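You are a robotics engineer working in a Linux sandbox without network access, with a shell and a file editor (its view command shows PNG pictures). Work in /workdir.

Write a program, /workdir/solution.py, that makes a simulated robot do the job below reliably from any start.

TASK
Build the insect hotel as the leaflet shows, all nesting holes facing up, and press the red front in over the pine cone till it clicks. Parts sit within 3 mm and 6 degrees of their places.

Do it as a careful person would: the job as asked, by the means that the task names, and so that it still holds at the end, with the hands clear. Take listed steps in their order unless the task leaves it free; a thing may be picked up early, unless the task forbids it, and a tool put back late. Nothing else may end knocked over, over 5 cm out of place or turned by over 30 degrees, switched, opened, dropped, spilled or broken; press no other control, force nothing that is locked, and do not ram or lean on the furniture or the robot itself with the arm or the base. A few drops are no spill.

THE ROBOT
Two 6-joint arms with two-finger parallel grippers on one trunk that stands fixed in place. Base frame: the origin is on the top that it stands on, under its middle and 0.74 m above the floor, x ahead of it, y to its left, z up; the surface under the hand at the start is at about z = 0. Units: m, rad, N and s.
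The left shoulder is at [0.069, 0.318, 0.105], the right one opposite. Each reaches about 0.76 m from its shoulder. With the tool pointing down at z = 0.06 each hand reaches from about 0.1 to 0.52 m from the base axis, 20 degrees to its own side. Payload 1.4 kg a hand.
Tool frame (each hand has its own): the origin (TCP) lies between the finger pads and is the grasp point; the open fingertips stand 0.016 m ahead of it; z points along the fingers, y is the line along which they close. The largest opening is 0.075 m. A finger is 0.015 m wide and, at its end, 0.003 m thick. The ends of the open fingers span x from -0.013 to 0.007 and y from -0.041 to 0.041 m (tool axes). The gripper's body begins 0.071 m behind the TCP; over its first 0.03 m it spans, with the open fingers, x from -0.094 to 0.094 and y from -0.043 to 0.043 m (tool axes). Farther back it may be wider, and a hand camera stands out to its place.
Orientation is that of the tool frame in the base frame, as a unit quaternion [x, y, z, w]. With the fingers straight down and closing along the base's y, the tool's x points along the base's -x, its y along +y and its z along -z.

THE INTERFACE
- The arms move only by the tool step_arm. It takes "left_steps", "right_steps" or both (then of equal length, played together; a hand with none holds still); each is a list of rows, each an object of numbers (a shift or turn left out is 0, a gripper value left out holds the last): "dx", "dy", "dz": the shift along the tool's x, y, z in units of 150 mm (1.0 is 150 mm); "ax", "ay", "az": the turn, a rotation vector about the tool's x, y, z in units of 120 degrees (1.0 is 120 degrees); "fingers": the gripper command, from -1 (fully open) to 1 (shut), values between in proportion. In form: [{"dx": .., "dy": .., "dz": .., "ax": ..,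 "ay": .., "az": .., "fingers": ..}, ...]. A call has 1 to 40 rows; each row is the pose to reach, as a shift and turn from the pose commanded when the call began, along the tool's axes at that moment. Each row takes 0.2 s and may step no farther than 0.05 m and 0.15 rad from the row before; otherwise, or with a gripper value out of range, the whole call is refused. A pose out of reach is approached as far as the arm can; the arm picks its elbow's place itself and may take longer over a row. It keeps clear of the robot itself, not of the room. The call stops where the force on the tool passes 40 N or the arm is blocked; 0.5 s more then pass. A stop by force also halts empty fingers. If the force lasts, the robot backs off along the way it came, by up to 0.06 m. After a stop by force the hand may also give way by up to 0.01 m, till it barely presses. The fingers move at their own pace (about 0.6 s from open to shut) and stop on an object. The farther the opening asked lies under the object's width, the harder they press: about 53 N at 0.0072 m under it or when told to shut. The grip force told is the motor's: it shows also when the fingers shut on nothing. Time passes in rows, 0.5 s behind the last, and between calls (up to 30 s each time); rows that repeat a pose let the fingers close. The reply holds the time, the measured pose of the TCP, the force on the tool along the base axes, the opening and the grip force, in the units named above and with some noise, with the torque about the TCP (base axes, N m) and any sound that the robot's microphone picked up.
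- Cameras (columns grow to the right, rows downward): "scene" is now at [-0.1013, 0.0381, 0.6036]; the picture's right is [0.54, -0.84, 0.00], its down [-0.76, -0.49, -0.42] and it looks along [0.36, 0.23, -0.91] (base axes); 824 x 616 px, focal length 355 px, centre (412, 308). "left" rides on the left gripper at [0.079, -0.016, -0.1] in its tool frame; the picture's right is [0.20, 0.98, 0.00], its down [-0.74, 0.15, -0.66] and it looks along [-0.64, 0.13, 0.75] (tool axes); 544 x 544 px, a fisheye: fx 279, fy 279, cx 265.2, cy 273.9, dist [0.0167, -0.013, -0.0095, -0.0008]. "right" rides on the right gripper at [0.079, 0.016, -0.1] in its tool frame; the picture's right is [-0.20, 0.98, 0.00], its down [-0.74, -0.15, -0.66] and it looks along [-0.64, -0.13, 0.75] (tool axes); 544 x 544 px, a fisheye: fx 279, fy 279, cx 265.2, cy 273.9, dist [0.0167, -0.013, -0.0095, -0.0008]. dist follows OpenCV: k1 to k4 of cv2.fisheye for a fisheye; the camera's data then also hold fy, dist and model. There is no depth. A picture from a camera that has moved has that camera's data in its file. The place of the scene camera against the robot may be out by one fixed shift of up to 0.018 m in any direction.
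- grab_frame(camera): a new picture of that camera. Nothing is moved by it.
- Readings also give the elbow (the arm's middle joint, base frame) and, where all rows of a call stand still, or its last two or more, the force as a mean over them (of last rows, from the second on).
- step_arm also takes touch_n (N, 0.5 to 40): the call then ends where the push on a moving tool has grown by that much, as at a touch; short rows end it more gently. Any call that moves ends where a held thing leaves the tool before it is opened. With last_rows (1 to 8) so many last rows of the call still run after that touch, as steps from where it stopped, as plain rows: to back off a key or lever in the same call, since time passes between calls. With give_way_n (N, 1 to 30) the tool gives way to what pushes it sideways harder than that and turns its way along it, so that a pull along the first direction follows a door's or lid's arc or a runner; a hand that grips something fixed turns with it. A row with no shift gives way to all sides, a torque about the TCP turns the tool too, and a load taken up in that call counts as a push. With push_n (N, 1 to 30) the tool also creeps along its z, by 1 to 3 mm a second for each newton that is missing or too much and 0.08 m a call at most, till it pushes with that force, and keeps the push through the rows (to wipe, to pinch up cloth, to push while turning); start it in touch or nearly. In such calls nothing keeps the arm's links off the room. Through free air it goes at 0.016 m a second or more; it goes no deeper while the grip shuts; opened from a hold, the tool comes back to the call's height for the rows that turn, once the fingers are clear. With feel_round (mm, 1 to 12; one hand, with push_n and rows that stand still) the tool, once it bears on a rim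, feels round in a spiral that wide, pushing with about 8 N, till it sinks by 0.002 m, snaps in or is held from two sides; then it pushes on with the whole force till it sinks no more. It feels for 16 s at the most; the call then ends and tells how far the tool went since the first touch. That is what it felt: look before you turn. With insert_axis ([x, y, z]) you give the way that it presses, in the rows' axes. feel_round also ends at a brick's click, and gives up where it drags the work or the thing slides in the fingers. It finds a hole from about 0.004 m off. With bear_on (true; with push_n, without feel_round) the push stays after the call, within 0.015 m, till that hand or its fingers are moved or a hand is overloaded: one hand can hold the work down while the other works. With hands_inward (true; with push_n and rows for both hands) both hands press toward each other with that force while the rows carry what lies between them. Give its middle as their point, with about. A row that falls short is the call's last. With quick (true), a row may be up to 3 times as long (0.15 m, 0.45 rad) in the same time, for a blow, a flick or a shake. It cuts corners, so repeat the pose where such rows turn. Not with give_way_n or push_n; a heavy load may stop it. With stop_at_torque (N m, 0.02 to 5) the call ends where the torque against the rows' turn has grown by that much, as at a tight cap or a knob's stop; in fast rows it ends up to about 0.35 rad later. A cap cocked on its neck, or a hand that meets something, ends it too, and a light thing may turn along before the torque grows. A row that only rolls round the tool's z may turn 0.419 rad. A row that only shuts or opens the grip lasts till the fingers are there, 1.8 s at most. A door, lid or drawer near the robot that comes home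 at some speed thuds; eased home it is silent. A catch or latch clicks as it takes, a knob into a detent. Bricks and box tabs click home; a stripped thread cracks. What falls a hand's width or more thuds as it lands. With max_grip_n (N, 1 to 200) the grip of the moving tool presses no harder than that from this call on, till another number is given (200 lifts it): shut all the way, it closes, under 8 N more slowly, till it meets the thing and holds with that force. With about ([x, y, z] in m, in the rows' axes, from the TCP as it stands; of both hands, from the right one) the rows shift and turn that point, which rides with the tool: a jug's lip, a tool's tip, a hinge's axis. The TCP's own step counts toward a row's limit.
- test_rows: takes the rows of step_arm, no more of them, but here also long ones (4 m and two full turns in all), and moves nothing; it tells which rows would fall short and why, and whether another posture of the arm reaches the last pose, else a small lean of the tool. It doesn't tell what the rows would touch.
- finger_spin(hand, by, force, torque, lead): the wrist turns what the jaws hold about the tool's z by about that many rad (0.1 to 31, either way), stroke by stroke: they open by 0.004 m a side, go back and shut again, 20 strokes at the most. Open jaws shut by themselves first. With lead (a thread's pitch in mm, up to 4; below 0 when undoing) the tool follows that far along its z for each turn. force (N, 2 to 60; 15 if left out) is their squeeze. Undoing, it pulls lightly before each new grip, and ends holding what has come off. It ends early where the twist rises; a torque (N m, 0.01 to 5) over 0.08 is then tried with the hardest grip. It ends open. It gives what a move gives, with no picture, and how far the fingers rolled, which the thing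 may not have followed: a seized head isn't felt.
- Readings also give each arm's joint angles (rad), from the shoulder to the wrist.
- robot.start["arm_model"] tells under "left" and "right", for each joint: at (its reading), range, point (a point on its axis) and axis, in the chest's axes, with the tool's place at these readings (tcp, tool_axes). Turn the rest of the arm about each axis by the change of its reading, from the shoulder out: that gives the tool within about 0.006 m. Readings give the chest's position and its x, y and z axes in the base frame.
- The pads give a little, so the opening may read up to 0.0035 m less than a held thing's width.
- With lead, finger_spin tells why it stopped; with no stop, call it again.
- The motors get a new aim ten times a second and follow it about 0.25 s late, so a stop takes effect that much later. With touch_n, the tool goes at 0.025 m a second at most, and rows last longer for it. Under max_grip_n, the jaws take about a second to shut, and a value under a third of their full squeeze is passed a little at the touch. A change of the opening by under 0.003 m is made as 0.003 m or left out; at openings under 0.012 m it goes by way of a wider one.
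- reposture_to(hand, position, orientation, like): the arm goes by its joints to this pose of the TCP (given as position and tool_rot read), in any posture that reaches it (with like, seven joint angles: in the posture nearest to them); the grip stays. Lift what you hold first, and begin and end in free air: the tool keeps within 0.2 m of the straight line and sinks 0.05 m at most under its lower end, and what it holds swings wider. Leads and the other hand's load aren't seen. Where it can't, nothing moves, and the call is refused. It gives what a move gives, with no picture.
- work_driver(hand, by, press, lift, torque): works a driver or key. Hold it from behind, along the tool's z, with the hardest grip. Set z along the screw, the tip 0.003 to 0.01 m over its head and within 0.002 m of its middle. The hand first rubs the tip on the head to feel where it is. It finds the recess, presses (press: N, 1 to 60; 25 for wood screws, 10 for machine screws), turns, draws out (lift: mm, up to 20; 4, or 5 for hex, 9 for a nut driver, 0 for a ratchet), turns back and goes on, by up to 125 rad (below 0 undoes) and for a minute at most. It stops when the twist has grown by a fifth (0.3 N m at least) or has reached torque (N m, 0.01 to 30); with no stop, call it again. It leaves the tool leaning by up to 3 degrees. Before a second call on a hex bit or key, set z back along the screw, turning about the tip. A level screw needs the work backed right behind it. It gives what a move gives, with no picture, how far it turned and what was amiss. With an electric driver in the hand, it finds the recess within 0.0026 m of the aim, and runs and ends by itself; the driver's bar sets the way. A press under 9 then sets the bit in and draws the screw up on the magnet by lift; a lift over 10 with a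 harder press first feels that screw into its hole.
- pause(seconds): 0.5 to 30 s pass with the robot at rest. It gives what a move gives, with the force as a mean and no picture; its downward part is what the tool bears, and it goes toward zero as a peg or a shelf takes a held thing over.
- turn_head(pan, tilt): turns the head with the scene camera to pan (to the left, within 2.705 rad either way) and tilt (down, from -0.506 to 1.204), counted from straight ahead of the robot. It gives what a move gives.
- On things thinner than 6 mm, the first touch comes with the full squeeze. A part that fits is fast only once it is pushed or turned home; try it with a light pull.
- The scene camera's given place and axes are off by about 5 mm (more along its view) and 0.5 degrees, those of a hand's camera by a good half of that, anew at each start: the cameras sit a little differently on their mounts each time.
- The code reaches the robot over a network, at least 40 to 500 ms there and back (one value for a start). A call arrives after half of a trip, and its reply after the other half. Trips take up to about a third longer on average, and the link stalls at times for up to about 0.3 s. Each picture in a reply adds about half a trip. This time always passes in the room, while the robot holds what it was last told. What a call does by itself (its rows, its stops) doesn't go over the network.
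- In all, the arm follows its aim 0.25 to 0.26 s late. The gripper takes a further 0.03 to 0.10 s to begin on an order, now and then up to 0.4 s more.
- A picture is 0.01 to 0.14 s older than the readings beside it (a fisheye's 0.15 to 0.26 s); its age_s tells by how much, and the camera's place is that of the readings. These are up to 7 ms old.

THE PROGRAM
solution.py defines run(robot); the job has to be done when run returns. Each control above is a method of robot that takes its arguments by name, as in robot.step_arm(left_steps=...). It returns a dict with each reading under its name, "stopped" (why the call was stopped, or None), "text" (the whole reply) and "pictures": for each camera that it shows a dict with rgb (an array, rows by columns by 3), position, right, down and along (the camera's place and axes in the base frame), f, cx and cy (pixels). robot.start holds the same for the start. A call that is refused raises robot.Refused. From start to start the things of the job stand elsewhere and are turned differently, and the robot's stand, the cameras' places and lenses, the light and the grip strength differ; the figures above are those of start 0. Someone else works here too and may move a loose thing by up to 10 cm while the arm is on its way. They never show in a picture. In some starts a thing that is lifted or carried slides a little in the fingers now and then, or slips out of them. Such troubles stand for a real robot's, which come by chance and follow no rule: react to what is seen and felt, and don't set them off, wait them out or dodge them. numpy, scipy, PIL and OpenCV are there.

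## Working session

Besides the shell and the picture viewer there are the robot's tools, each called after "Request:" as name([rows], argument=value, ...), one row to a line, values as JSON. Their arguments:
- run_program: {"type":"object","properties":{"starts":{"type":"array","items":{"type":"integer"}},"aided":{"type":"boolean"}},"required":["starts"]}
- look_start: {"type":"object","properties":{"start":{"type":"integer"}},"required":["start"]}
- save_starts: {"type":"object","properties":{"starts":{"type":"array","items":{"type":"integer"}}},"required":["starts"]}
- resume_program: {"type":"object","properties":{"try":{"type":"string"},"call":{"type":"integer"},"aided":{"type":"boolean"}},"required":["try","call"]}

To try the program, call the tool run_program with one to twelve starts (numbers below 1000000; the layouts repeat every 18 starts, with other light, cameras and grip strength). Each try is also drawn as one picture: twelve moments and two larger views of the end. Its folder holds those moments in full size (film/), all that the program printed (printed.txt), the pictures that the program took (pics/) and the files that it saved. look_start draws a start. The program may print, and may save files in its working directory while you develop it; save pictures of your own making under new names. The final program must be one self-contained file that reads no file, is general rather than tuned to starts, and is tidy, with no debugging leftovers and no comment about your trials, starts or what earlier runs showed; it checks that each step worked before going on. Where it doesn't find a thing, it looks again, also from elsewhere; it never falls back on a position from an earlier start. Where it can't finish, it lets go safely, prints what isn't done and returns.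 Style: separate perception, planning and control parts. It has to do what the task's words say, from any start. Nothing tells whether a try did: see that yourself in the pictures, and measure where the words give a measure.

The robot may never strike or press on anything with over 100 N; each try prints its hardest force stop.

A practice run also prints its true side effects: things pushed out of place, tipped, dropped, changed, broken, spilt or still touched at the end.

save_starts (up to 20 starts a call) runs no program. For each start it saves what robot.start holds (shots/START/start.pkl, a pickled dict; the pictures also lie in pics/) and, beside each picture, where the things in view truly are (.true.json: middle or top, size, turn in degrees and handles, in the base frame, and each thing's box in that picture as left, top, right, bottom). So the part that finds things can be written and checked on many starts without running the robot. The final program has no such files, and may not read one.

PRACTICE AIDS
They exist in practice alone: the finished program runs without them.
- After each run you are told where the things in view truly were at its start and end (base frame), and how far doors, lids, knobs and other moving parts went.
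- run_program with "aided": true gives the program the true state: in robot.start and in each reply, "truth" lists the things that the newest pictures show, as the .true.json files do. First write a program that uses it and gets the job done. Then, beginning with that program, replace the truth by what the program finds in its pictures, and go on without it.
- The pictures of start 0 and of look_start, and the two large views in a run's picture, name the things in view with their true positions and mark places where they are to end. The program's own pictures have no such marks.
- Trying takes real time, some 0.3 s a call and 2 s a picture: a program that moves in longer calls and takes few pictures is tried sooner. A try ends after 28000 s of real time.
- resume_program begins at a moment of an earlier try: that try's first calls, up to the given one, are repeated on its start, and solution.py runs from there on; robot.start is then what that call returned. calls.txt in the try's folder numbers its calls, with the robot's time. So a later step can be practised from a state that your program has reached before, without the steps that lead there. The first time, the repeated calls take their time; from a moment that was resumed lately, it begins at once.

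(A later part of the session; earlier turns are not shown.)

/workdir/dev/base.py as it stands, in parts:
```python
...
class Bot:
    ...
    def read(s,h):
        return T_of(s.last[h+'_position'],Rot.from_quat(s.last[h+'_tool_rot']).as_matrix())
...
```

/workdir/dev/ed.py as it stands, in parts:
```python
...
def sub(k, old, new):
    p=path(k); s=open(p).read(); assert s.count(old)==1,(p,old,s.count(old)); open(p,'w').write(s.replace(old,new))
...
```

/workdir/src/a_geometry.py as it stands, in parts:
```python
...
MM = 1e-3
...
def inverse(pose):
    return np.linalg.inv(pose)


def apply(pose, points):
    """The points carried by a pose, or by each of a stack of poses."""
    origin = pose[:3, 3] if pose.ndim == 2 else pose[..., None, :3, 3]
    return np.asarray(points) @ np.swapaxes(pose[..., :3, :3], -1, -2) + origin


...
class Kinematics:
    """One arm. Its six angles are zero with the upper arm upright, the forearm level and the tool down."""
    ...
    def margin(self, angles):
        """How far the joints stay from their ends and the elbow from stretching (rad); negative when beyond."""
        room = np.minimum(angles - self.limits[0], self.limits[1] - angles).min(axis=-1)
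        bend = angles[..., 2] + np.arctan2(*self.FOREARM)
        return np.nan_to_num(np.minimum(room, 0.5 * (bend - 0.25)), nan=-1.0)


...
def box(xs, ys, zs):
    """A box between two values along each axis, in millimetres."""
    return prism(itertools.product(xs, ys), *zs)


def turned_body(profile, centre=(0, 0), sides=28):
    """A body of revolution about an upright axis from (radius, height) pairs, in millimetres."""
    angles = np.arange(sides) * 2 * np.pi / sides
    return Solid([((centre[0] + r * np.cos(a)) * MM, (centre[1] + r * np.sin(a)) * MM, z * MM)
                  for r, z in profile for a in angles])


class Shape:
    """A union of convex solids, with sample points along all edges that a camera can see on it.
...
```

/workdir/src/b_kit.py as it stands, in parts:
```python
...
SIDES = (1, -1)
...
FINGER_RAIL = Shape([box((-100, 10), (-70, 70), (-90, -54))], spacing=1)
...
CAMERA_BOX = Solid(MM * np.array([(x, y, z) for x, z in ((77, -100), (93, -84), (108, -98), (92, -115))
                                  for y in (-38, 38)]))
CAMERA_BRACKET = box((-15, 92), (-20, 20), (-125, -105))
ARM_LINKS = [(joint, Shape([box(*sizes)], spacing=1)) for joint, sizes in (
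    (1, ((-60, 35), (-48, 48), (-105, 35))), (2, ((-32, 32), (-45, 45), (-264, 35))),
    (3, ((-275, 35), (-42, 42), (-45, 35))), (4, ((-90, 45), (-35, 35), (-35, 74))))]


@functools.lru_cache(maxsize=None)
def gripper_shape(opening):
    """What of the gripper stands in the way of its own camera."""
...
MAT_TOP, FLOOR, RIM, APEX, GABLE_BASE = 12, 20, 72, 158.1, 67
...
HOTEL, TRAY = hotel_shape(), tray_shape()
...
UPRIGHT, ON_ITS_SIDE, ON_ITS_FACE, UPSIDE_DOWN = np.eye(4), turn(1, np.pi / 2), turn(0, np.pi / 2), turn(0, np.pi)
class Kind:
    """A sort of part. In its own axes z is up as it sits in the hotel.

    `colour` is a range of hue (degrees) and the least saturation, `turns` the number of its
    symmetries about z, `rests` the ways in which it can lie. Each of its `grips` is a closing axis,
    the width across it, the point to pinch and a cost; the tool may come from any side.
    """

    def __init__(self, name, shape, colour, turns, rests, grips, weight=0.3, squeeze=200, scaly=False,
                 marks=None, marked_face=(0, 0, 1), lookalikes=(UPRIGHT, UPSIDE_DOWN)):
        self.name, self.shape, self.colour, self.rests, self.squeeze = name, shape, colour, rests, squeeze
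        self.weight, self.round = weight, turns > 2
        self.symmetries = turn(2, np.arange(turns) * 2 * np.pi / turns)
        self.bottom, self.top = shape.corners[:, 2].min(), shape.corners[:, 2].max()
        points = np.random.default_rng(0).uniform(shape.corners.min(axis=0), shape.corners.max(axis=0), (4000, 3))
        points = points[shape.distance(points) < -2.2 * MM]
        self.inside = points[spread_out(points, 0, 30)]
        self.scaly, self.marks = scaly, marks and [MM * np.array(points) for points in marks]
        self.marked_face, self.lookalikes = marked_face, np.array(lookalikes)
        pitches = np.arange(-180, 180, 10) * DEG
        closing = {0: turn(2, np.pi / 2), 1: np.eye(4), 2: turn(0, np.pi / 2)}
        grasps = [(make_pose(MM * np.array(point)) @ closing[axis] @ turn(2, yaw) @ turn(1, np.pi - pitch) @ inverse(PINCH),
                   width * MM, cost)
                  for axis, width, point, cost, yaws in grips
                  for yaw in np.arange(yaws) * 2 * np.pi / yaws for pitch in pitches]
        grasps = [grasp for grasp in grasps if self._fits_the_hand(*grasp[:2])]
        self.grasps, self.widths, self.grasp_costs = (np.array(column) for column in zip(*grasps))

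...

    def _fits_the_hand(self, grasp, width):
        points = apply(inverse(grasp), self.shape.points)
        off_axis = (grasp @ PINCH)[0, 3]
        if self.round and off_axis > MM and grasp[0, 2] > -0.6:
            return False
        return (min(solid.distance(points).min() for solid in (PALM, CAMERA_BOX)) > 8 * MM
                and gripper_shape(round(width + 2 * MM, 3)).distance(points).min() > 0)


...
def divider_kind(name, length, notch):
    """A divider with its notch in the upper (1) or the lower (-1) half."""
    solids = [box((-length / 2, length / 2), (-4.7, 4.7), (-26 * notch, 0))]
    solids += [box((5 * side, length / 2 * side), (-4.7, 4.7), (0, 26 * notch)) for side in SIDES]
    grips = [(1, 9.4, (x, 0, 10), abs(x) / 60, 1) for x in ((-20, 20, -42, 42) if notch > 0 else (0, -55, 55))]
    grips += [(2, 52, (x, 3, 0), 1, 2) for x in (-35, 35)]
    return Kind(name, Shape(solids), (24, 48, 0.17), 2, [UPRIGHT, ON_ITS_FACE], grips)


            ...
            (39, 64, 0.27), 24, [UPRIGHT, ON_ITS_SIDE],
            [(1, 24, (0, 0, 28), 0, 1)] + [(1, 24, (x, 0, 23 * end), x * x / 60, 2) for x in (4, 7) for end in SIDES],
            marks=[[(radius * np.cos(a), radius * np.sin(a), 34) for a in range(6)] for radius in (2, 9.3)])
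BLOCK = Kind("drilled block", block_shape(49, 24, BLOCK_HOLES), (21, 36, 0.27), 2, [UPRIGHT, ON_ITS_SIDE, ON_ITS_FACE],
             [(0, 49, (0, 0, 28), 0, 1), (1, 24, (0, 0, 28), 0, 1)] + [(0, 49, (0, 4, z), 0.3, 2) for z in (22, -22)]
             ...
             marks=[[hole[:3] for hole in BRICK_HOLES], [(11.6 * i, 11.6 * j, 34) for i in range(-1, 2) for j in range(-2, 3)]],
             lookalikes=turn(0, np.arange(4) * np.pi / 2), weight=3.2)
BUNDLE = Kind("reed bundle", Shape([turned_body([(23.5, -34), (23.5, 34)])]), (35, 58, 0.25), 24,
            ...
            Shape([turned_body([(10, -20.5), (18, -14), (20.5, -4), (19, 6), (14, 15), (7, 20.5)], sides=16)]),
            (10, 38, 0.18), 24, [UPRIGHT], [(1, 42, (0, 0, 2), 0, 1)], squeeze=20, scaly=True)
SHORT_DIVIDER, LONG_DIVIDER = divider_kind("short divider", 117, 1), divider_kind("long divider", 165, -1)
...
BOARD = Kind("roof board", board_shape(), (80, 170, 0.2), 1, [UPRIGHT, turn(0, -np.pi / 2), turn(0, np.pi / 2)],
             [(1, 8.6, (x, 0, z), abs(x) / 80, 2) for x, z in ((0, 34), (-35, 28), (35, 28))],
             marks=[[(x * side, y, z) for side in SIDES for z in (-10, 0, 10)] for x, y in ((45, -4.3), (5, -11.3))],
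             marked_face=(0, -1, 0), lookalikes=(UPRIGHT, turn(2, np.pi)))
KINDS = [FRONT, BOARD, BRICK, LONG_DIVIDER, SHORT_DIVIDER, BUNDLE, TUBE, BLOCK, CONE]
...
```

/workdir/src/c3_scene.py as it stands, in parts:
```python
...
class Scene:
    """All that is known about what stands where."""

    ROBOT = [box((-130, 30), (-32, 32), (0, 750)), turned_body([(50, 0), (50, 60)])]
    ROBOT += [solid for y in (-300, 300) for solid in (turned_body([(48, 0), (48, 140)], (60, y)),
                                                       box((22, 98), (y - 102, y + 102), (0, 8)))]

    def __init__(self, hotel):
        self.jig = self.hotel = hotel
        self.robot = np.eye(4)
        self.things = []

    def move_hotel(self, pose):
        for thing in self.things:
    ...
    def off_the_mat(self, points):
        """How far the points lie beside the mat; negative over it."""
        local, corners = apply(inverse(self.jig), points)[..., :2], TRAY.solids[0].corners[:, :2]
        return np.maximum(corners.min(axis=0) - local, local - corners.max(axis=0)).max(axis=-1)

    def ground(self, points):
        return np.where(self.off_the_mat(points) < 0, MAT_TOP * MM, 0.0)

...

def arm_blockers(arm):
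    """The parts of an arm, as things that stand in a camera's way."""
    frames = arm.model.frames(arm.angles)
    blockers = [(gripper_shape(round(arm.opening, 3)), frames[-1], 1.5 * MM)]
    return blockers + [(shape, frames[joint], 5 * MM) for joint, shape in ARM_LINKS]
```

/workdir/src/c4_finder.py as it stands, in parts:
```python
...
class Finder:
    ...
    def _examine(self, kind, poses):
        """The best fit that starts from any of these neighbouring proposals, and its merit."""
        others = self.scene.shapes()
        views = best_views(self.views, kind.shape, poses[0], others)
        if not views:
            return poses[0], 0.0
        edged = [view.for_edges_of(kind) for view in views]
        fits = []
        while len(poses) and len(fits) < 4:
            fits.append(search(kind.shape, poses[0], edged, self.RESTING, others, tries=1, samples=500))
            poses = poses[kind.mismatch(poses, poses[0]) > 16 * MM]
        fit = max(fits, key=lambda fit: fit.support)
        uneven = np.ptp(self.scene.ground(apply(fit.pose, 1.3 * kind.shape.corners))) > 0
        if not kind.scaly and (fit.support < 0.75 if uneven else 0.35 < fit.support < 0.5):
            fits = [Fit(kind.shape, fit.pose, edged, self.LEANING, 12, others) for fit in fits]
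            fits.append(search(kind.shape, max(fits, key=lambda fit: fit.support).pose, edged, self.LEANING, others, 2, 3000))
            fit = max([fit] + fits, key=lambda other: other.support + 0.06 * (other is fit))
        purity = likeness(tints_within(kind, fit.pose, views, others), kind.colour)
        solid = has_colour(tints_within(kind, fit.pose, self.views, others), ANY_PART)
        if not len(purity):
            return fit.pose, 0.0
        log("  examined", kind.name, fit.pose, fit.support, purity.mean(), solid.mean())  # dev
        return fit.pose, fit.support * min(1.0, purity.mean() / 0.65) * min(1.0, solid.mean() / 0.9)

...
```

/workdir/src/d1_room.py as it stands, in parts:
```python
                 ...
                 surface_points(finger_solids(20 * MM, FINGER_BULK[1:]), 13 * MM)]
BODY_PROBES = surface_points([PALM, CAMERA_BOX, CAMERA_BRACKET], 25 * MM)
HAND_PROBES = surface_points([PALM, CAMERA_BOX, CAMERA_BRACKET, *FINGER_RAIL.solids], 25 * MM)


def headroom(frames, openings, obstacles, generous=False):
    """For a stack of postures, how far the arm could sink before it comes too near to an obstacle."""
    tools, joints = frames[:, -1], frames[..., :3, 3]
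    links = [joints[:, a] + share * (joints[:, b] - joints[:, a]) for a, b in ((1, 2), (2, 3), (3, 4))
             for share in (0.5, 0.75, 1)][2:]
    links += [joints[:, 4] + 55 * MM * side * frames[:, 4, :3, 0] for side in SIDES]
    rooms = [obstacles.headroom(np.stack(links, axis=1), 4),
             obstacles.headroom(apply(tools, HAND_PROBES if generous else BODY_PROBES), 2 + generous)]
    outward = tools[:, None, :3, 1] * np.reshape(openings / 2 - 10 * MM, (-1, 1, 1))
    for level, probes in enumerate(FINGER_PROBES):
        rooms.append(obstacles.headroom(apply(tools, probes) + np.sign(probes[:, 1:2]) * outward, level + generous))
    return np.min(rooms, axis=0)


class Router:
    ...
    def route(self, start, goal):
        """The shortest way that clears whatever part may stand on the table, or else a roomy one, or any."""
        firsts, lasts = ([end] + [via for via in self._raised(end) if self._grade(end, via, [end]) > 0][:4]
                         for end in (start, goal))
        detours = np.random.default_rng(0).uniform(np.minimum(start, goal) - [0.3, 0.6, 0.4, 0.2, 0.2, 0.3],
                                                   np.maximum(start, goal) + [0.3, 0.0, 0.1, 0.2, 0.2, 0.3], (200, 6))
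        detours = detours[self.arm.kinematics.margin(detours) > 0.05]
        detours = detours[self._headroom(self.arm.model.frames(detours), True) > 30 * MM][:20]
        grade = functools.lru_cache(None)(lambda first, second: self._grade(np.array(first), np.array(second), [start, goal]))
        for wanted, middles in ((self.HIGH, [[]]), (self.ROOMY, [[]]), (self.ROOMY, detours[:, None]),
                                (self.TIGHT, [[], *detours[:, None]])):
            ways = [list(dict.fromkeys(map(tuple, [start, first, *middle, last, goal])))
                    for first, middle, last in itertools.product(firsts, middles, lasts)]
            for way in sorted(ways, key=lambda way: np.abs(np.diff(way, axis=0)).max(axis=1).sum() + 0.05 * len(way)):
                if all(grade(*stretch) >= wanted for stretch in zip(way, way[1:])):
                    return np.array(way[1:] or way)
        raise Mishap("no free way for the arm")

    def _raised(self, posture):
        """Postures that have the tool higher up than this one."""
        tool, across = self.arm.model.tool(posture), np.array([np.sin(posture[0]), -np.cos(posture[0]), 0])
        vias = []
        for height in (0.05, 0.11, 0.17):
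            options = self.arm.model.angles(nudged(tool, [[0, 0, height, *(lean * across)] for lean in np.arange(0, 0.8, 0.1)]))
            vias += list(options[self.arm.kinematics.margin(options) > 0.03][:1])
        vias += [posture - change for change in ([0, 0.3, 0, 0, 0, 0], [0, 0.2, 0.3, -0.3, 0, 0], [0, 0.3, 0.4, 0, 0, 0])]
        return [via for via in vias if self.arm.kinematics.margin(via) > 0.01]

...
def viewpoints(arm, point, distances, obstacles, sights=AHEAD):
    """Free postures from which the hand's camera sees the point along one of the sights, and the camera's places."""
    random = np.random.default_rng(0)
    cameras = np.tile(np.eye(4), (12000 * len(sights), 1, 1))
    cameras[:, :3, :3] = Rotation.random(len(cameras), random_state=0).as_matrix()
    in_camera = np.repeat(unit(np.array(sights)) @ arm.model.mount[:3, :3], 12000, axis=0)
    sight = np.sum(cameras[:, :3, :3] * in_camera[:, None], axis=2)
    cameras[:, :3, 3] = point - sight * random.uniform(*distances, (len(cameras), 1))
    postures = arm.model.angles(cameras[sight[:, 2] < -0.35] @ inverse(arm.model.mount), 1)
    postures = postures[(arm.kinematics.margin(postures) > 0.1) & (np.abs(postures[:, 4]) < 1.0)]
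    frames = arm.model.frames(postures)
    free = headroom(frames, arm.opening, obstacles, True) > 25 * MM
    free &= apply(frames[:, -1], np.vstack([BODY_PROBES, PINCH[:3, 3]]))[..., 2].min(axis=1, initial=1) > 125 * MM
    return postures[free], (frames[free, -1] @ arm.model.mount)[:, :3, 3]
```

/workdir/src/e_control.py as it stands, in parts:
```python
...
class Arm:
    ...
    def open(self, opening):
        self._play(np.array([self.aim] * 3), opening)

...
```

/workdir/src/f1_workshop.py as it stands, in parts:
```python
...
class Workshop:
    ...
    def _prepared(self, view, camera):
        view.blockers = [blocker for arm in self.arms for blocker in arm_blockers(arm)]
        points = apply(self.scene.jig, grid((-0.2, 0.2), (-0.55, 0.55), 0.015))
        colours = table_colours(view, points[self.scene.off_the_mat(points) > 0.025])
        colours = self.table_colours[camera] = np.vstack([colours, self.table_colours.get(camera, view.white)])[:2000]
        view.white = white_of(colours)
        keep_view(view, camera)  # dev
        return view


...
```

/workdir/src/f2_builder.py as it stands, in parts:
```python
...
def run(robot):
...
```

View /workdir/view/a.png

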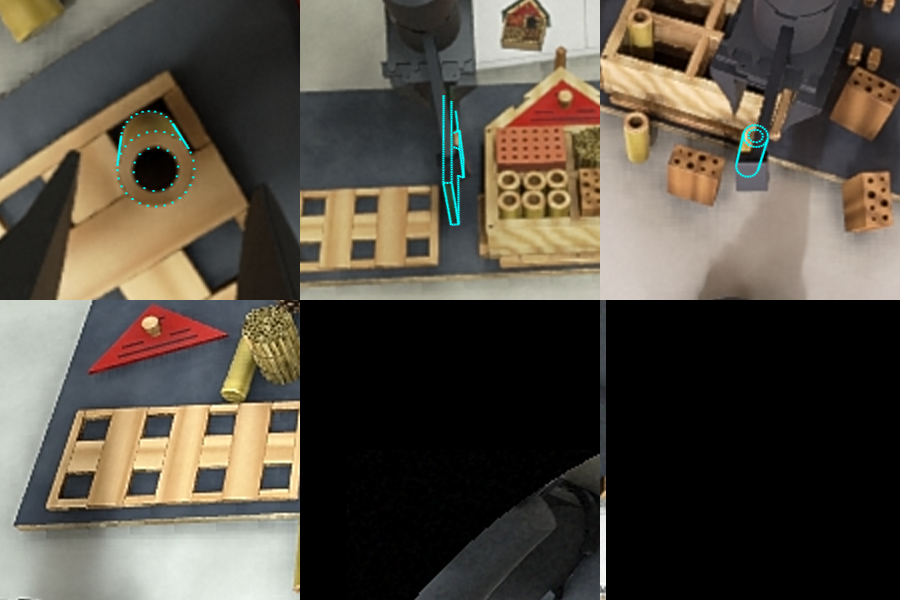

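```bash
cd /workdir && cat dev/ed.py
python - <<'EOF'
exec(open('/workdir/dev/ed.py').read())
# ---- kit
sub('b_','''@functools.lru_cache(maxsize=None)
def gripper_shape''','''CAMERA_MAST = Shape([CAMERA_BOX, CAMERA_BRACKET], spacing=1)


@functools.lru_cache(maxsize=None)
def gripper_shape''')
sub('b_','''(-35, 74))))]


CAMERA_MAST''','''(-35, 74))))]
CAMERA_MAST''')
sub('b_','''    the width across it, the point to pinch and a cost; the tool may come from any side.
''','''    the width across it, the point to pinch, a cost and the number of turns of the hand; the tool may
    come from any side. It is carried with a light `squeeze`, so that it isn't flung if it slips.
''')
sub('b_','weight=0.3, squeeze=200,','weight=0.3, squeeze=10,')
sub('b_','''        grasps = [grasp for grasp in grasps if self._fits_the_hand(*grasp[:2])]''','''        points = np.vstack([shape.points, points[:800]])
        grasps = [grasp for grasp in grasps if self._fits_the_hand(points, *grasp[:2])]''')
sub('b_','''    def _fits_the_hand(self, grasp, width):
        points = apply(inverse(grasp), self.shape.points)''','''    def _fits_the_hand(self, points, grasp, width):
        points = apply(inverse(grasp), points)''')
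sub('b_','''    grips += [(2, 52, (x, 3, 0), 1, 2) for x in (-35, 35)]
    return Kind(name, Shape(solids), (24, 48, 0.17), 2, [UPRIGHT, ON_ITS_FACE], grips)''','''    grips += [(2, 52, (x, 7, 0), 1, 2) for x in (-20, 20)]
    return Kind(name, Shape(solids), (24, 48, 0.17), 2, [UPRIGHT, ON_ITS_FACE, ON_ITS_SIDE], grips, squeeze=14)''')
sub('b_','''for x in (4, 7) for end in SIDES],
''','''for x in (4, 7) for end in SIDES]
            + [(2, 68, (2, 0, 0), 2, 2)], squeeze=8,
''')
sub('b_','weight=3.2)','weight=3.2, squeeze=30)')
sub('b_','[(1, 42, (0, 0, 2), 0, 1)], squeeze=20, scaly=True)','[(1, 41, (0, 0, 2), 0, 1)], scaly=True)')
sub('b_','''((0, 34), (-35, 28), (35, 28))],
''','''((0, 34), (-35, 28), (35, 28))]
             + [(0, 26.5, (0, -16, -3), 1, 2), (2, 51.5, (0, -14, -5.75), 1, 2)], squeeze=14,
''')
# ---- scene
sub('c3','''    ROBOT = [box((-130, 30), (-32, 32), (0, 750)), turned_body([(50, 0), (50, 60)])]
    ROBOT += [solid for y in (-300, 300) for solid in (turned_body([(48, 0), (48, 140)], (60, y)),
                                                       box((22, 98), (y - 102, y + 102), (0, 8)))]''','''    ROBOT = [box((-130, 30), (-32, 32), (0, 750)), turned_body([(60, 0), (60, 60)])]
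    ROBOT += [turned_body([(radius, 0), (radius, top)], (60, y)) for y in (-300, 300) for radius, top in ((48, 140), (60, 70))]
    ROBOT += [box((22, 98), (y - 102, y + 102), (0, 12)) for y in (-300, 300)]''')
sub('c3','''        return np.where(self.off_the_mat(points) < 0, MAT_TOP * MM, 0.0)''','''        """The height of table, mat, rack or stands under these points."""
        local, heights = apply(inverse(self.jig), points)[..., :2], np.zeros(points.shape[:-1])
        for solid in TRAY.solids:
            low, high = solid.corners.min(axis=0), solid.corners.max(axis=0)
            heights[np.all((local > low[:2]) & (local < high[:2]), axis=-1)] = high[2]
        return heights''')
sub('c3','''def arm_blockers(arm):
    """The parts of an arm, as things that stand in a camera's way."""
    frames = arm.model.frames(arm.angles)
    blockers = [(gripper_shape(round(arm.opening, 3)), frames[-1], 1.5 * MM)]
    return blockers + [(shape, frames[joint], 5 * MM) for joint, shape in ARM_LINKS]''','''def arm_blockers(arm, camera):
    """The parts of an arm, as things that stand in a camera's way."""
    frames, gripper = arm.model.frames(arm.angles), gripper_shape(round(arm.opening, 3))
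    blockers = [(shape, frames[joint], 5 * MM) for joint, shape in ARM_LINKS]
    if camera == arm.hand:
        return blockers + [(gripper, frames[-1], 1.5 * MM)]
    return blockers + [(gripper, frames[-1], 3 * MM), (CAMERA_MAST, frames[-1], 5 * MM)]''')
# ---- finder
sub('c4','''        return fit.pose, fit.support * min(1.0, purity.mean() / 0.65) * min(1.0, solid.mean() / 0.9)''','''        merit = fit.support * min(1.0, purity.mean() / 0.65) * min(1.0, solid.mean() / 0.9)
        return fit.pose, merit * (1.0 if len(views) > 1 else 0.48)''')
# ---- room
sub('d1','''def headroom(frames''','''OWN_PROBES = MM * np.array([(7, y, z) for z in (16, -20, -56, -80, -100) for y in (-43, 0, 43)]
                           + [(x, y, z) for x in (-30, -65) for z in (-25, -56, -100) for y in (-43, 43)])


def leeway(arm, postures):
    """As the joints' margin, but also small where the hand or its camera comes near the arm's own upper link."""
    frames = arm.kinematics.frames(np.nan_to_num(postures))
    probes = np.vstack([OWN_PROBES, arm.model.mount[:3, 3] + [10 * MM, 0, 0]])
    points = apply(inverse(frames[..., 2, :, :]) @ frames[..., -1, :, :], probes)
    distances = np.linalg.norm(points - np.clip(points, [0, -12 * MM, -Kinematics.UPPER_ARM], [0, 12 * MM, 0]), axis=-1)
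    distances[..., -1] -= 10 * MM
    return np.minimum(arm.kinematics.margin(postures), (distances.min(axis=-1) - 44 * MM) / 0.15)


def headroom(frames''')
sub('d1','''25 * MM)


OWN_PROBES''','''25 * MM)
OWN_PROBES''')
sub('d1','detours[self.arm.kinematics.margin(detours) > 0.05]','detours[leeway(self.arm, detours) > 0.1]')
sub('d1','options[self.arm.kinematics.margin(options) > 0.03]','options[leeway(self.arm, options) > 0.04]')
sub('d1','if self.arm.kinematics.margin(via) > 0.01]','if leeway(self.arm, via) > 0.02]')
sub('d1','postures[(arm.kinematics.margin(postures) > 0.1) &','postures[(leeway(arm, postures) > 0.12) &')
EOF
grep -n "ground(\|off_the_mat" src/*.py | cut -c1-120
```

```text
import glob
def path(k): return k if '/' in k else glob.glob('/workdir/src/%s_*.py'%k)[0]
def sub(k, old, new):
    p=path(k); s=open(p).read(); assert s.count(old)==1,(p,old,s.count(old)); open(p,'w').write(s.replace(old,new))
def between(k, a, b, new):
    p=path(k); s=open(p).read(); assert s.count(a)==1,(p,a,s.count(a)); i=s.index(a); j=s.index(b,i+1) if b else len(s); open(p,'w').write(s[:i]+new+s[j:])
src/c3_scene.py:59:    def off_the_mat(self, points):
src/c3_scene.py:64:    def ground(self, points):
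src/c3_scene.py:65:        return np.where(self.off_the_mat(points) < 0, MAT_TOP * MM, 0.0)
src/c4_finder.py:89:            places[:, 2] = self.scene.ground(places) - apply(rest, kind.shape.corners)[:, 2].min()
src/c4_finder.py:109:        uneven = np.ptp(self.scene.ground(apply(fit.pose, 1.3 * kind.shape.corners))) > 0
src/d2_planner.py:75:        places[:, 2] = self.scene.ground(places)
src/d2_planner.py:83:                              & (np.abs(self.scene.off_the_mat(footprint)).min(axis=1) > 10 * MM)
src/d2_planner.py:84:                              & (np.ptp(self.scene.ground(footprint), axis=1) == 0)]
src/f1_workshop.py:103:        colours = table_colours(view, points[self.scene.off_the_mat(points) > 0.025])Traceback (most recent call last):
  File "<stdin>", line 3, in <module>
  File "<string>", line 4, in sub
  File "<string>", line 2, in path
IndexError: list index out of range
```

```bash
cd /workdir && sed -i "s|'/workdir/src/%s_\*.py'%k|'/workdir/src/%s_*.py'%k.rstrip('_')|" dev/ed.py; ls -t /tmp/bash_jobs.*/ | head -3; d=$(ls -td /tmp/bash_jobs.*/* | sed -n 2p); ls $d; grep -rl "CAMERA_MAST" /tmp/bash_jobs.* 2>/dev/null | head
```

```text
4800dbad463a
bak
dev
pics
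runs
shots
solution.py
src
start0
view
```

```bash
cd /workdir && cat > dev/ed.py <<'EOF'
import glob
def path(k): return k if '/' in k else glob.glob('/workdir/src/%s_*.py'%k.rstrip('_'))[0]
def sub(k, old, new):
    p=path(k); s=open(p).read()
    if s.count(old)!=1: return print('FAILED',s.count(old),p,old[:80])
    open(p,'w').write(s.replace(old,new))
def between(k, a, b, new):
    p=path(k); s=open(p).read()
    if s.count(a)!=1 or (b and b not in s[s.index(a)+1:]): return print('FAILED',s.count(a),p,a[:80])
    i=s.index(a); j=s.index(b,i+1) if b else len(s); open(p,'w').write(s[:i]+new+s[j:])
EOF
cat > /tmp/e.py <<'EOF'
exec(open('/workdir/dev/ed.py').read())
sub('b','''(-35, 74))))]
''','''(-35, 74))))]
CAMERA_MAST = Shape([CAMERA_BOX, CAMERA_BRACKET], spacing=1)
''')
sub('b','''    the width across it, the point to pinch and a cost; the tool may come from any side.
''','''    the width across it, the point to pinch, a cost and the number of turns of the hand; the tool may
    come from any side. It is carried with a light `squeeze`, so that it isn't flung if it slips.
''')
sub('b','weight=0.3, squeeze=200,','weight=0.3, squeeze=10,')
sub('b','''        grasps = [grasp for grasp in grasps if self._fits_the_hand(*grasp[:2])]''','''        points = np.vstack([shape.points, points[:800]])
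        grasps = [grasp for grasp in grasps if self._fits_the_hand(points, *grasp[:2])]''')
sub('b','''    def _fits_the_hand(self, grasp, width):
        points = apply(inverse(grasp), self.shape.points)''','''    def _fits_the_hand(self, points, grasp, width):
        points = apply(inverse(grasp), points)''')
sub('b','''    grips += [(2, 52, (x, 3, 0), 1, 2) for x in (-35, 35)]
    return Kind(name, Shape(solids), (24, 48, 0.17), 2, [UPRIGHT, ON_ITS_FACE], grips)''','''    grips += [(2, 52, (x, 7, 0), 1, 2) for x in (-20, 20)]
    return Kind(name, Shape(solids), (24, 48, 0.17), 2, [UPRIGHT, ON_ITS_FACE, ON_ITS_SIDE], grips, squeeze=14)''')
sub('b','''for x in (4, 7) for end in SIDES],
''','''for x in (4, 7) for end in SIDES]
            + [(2, 68, (2, 0, 0), 2, 2)], squeeze=8,
''')
sub('b','weight=3.2)','weight=3.2, squeeze=30)')
sub('b','[(1, 42, (0, 0, 2), 0, 1)], squeeze=20, scaly=True)','[(1, 41, (0, 0, 2), 0, 1)], scaly=True)')
sub('b','''((0, 34), (-35, 28), (35, 28))],
''','''((0, 34), (-35, 28), (35, 28))]
             + [(0, 26.5, (0, -16, -3), 1, 2), (2, 51.5, (0, -14, -5.75), 1, 2)], squeeze=14,
''')
sub('c3','''    ROBOT = [box((-130, 30), (-32, 32), (0, 750)), turned_body([(50, 0), (50, 60)])]
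    ROBOT += [solid for y in (-300, 300) for solid in (turned_body([(48, 0), (48, 140)], (60, y)),
                                                       box((22, 98), (y - 102, y + 102), (0, 8)))]''','''    ROBOT = [box((-130, 30), (-32, 32), (0, 750)), turned_body([(60, 0), (60, 60)])]
    ROBOT += [turned_body([(radius, 0), (radius, top)], (60, y)) for y in (-300, 300) for radius, top in ((48, 140), (60, 70))]
    ROBOT += [box((22, 98), (y - 102, y + 102), (0, 12)) for y in (-300, 300)]''')
sub('c3','''        return np.where(self.off_the_mat(points) < 0, MAT_TOP * MM, 0.0)''','''        """The height of table, mat, rack or stands under these points."""
        local, heights = apply(inverse(self.jig), points)[..., :2], np.zeros(points.shape[:-1])
        for solid in TRAY.solids:
            low, high = solid.corners.min(axis=0), solid.corners.max(axis=0)
            heights[np.all((local > low[:2]) & (local < high[:2]), axis=-1)] = high[2]
        return heights''')
between('c3','def arm_blockers(arm):',None,'''def arm_blockers(arm, camera):
    """The parts of an arm, as things that stand in a camera's way."""
    frames, gripper = arm.model.frames(arm.angles), gripper_shape(round(arm.opening, 3))
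    blockers = [(shape, frames[joint], 5 * MM) for joint, shape in ARM_LINKS]
    if camera == arm.hand:
        return blockers + [(gripper, frames[-1], 1.5 * MM)]
    return blockers + [(gripper, frames[-1], 3 * MM), (CAMERA_MAST, frames[-1], 5 * MM)]
''')
sub('f1','arm_blockers(arm)]','arm_blockers(arm, camera)]')
sub('c4','''        return fit.pose, fit.support * min(1.0, purity.mean() / 0.65) * min(1.0, solid.mean() / 0.9)''','''        merit = fit.support * min(1.0, purity.mean() / 0.65) * min(1.0, solid.mean() / 0.9)
        return fit.pose, merit * (1.0 if len(views) > 1 else 0.48)''')
sub('d1','''*FINGER_RAIL.solids], 25 * MM)
''','''*FINGER_RAIL.solids], 25 * MM)
OWN_PROBES = MM * np.array([(7, y, z) for z in (16, -20, -56, -80, -100) for y in (-43, 0, 43)]
                           + [(x, y, z) for x in (-30, -65) for z in (-25, -56, -100) for y in (-43, 43)])


def leeway(arm, postures):
    """As the joints' margin, but also small where the hand or its camera comes near the arm's own upper link."""
    frames = arm.kinematics.frames(np.nan_to_num(postures))
    probes = np.vstack([OWN_PROBES, arm.model.mount[:3, 3] + [10 * MM, 0, 0]])
    points = apply(inverse(frames[..., 2, :, :]) @ frames[..., -1, :, :], probes)
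    distances = np.linalg.norm(points - np.clip(points, [0, -12 * MM, -Kinematics.UPPER_ARM], [0, 12 * MM, 0]), axis=-1)
    distances[..., -1] -= 10 * MM
    return np.minimum(arm.kinematics.margin(postures), (distances.min(axis=-1) - 44 * MM) / 0.15)
''')
sub('d1','detours[self.arm.kinematics.margin(detours) > 0.05]','detours[leeway(self.arm, detours) > 0.1]')
sub('d1','options[self.arm.kinematics.margin(options) > 0.03]','options[leeway(self.arm, options) > 0.04]')
sub('d1','if self.arm.kinematics.margin(via) > 0.01]','if leeway(self.arm, via) > 0.02]')
sub('d1','postures[(arm.kinematics.margin(postures) > 0.1) &','postures[(leeway(arm, postures) > 0.12) &')
EOF
python /tmp/e.py; cat dev/plan.py; sed -n 41,80p dev/lib.py
```

```text
exec(open('/workdir/dev/lib.py').read())
def pitch(l): return int(round(np.degrees(np.arccos(-(l.thing.pose@l.grasp)[2,2]))))
def why(shop,th):
    k=th.kind; P=Planner(shop.scene,shop.arms,shop.obstacles,k)
    print('   ',k.name,_fmt(th.pose),np.isfinite(P._table(th.pose[None],.008,th)).sum())
    tools=(th.pose@k.symmetries[:,None]@k.grasps).reshape(-1,4,4); W=np.tile(k.widths,len(k.symmetries))
    ok=(tools[:,2,2]<-.3)&(abs(tools[:,2,1])<.55); tools=tools[ok]; W=W[ok]
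    for arm in shop.arms:
        q=arm.model.angles(tools); m=arm.kinematics.margin(q); q2=arm.model.angles(hovering(tools,apply(th.pose,k.shape.corners))); m2=arm.kinematics.margin(q2)
        ob=shop.obstacles(arm,th); F=arm.model.frames(np.nan_to_num(q)); h=headroom(F,np.minimum(W+.008,.075),ob); hb=ob.headroom(apply(tools,BODY_PROBES),2)
        sco=np.minimum(np.minimum(m,m2)-.04,h*10)
        for i in np.argsort(-sco)[:1]:
            if sco[i]>-.4: print('      ',arm.hand,'q',q[i],'m %.2f %.2f h %.1f body %.1f'%(m[i],m2[i],h[i]*1e3,hb[i]*1e3),_fmt(tools[i]))
for s in map(int,sys.argv[1:]):
    shop=fake_shop(s); sc=shop.scene; t=time.process_time(); out=[]
    for seat in SEATS:
        o=seat.kind.name.split()[-1][:3]+':'
        for n in range(6):
            B=Builder(shop,None); leg=B.planner(seat.kind).toward(seat) or B.make_room(seat)
            if leg is None: o+='NONE'; th=sc.loose(seat.kind)[0]; why(shop,th); break
            th=leg.thing; o+=('' if th.kind is seat.kind else 'ASIDE-'+th.kind.name[-4:])+leg.arm.hand[0].upper()+str(pitch(leg))+('w' if leg.width>.06 else '')
            if leg.station is None: o+='/%d'%round(np.degrees(np.arccos(-leg.grasp[2,2]))) if th.pose[2,2]<.9 else ''; break
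            th.pose=leg.station@leg.symmetry; o+='>' if th.pose[2,2]>.5 else '_'
        th.pose=sc.hotel@seat.pose; th.seat=seat; out.append(o)
    print(s,'%ds'%(time.process_time()-t),' '.join(out),flush=True)
def repose(H,V):
    for v in V[17:]:
        f=Fit(TRAY,H,[v],carried(spread(2*MM,.006),v.pose,H),12,[(HOTEL,H)]); log('    marks tray',f.support,f.count)
        if f.support>.4: v.pose=H@inverse(f.pose)@v.pose
class FakeRobot:
    def __init__(s,n): s.start=pickle.load(open('/workdir/shots/%d/start.pkl'%n,'rb'))
    def grab_frame(s,camera): return s.start
def fake_shop(s):
    shop=Workshop(FakeRobot(s)); shop.scene=sc=Scene(true_hotel(s)); M=true_hotel(s)@inverse(run_hotel(survey_dir(s)))
    for n,p in pickle.load(open('/workdir/dev/scene%d.pkl'%s,'rb')):
        p=M@p; k=BYNAME[n]
        if k is BOARD and p[0,0]<0: p=p@turn(2,np.pi)
        if abs(p[2,2])<.5 and sc.off_the_mat(apply(p,[0,0,.03]))<sc.off_the_mat(p[:3,3]): p=p@UPSIDE_DOWN
        sc.things.append(Thing(k,p))
    while sc.missing(TUBE): sc.things.append(Thing(TUBE,make_pose({0:(.3,.649,.046),7:(.245,.57,.046)}[s])))
    return shop
```

```bash
cd /workdir && wc -l src/*.py
```

```text
   277 src/a_geometry.py
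   266 src/b_kit.py
   211 src/c1_view.py
    79 src/c2_calibration.py
   126 src/c3_scene.py
   147 src/c4_finder.py
   150 src/d1_room.py
   127 src/d2_planner.py
   138 src/e_control.py
   243 src/f1_workshop.py
   212 src/f2_builder.py
  1976 total
```

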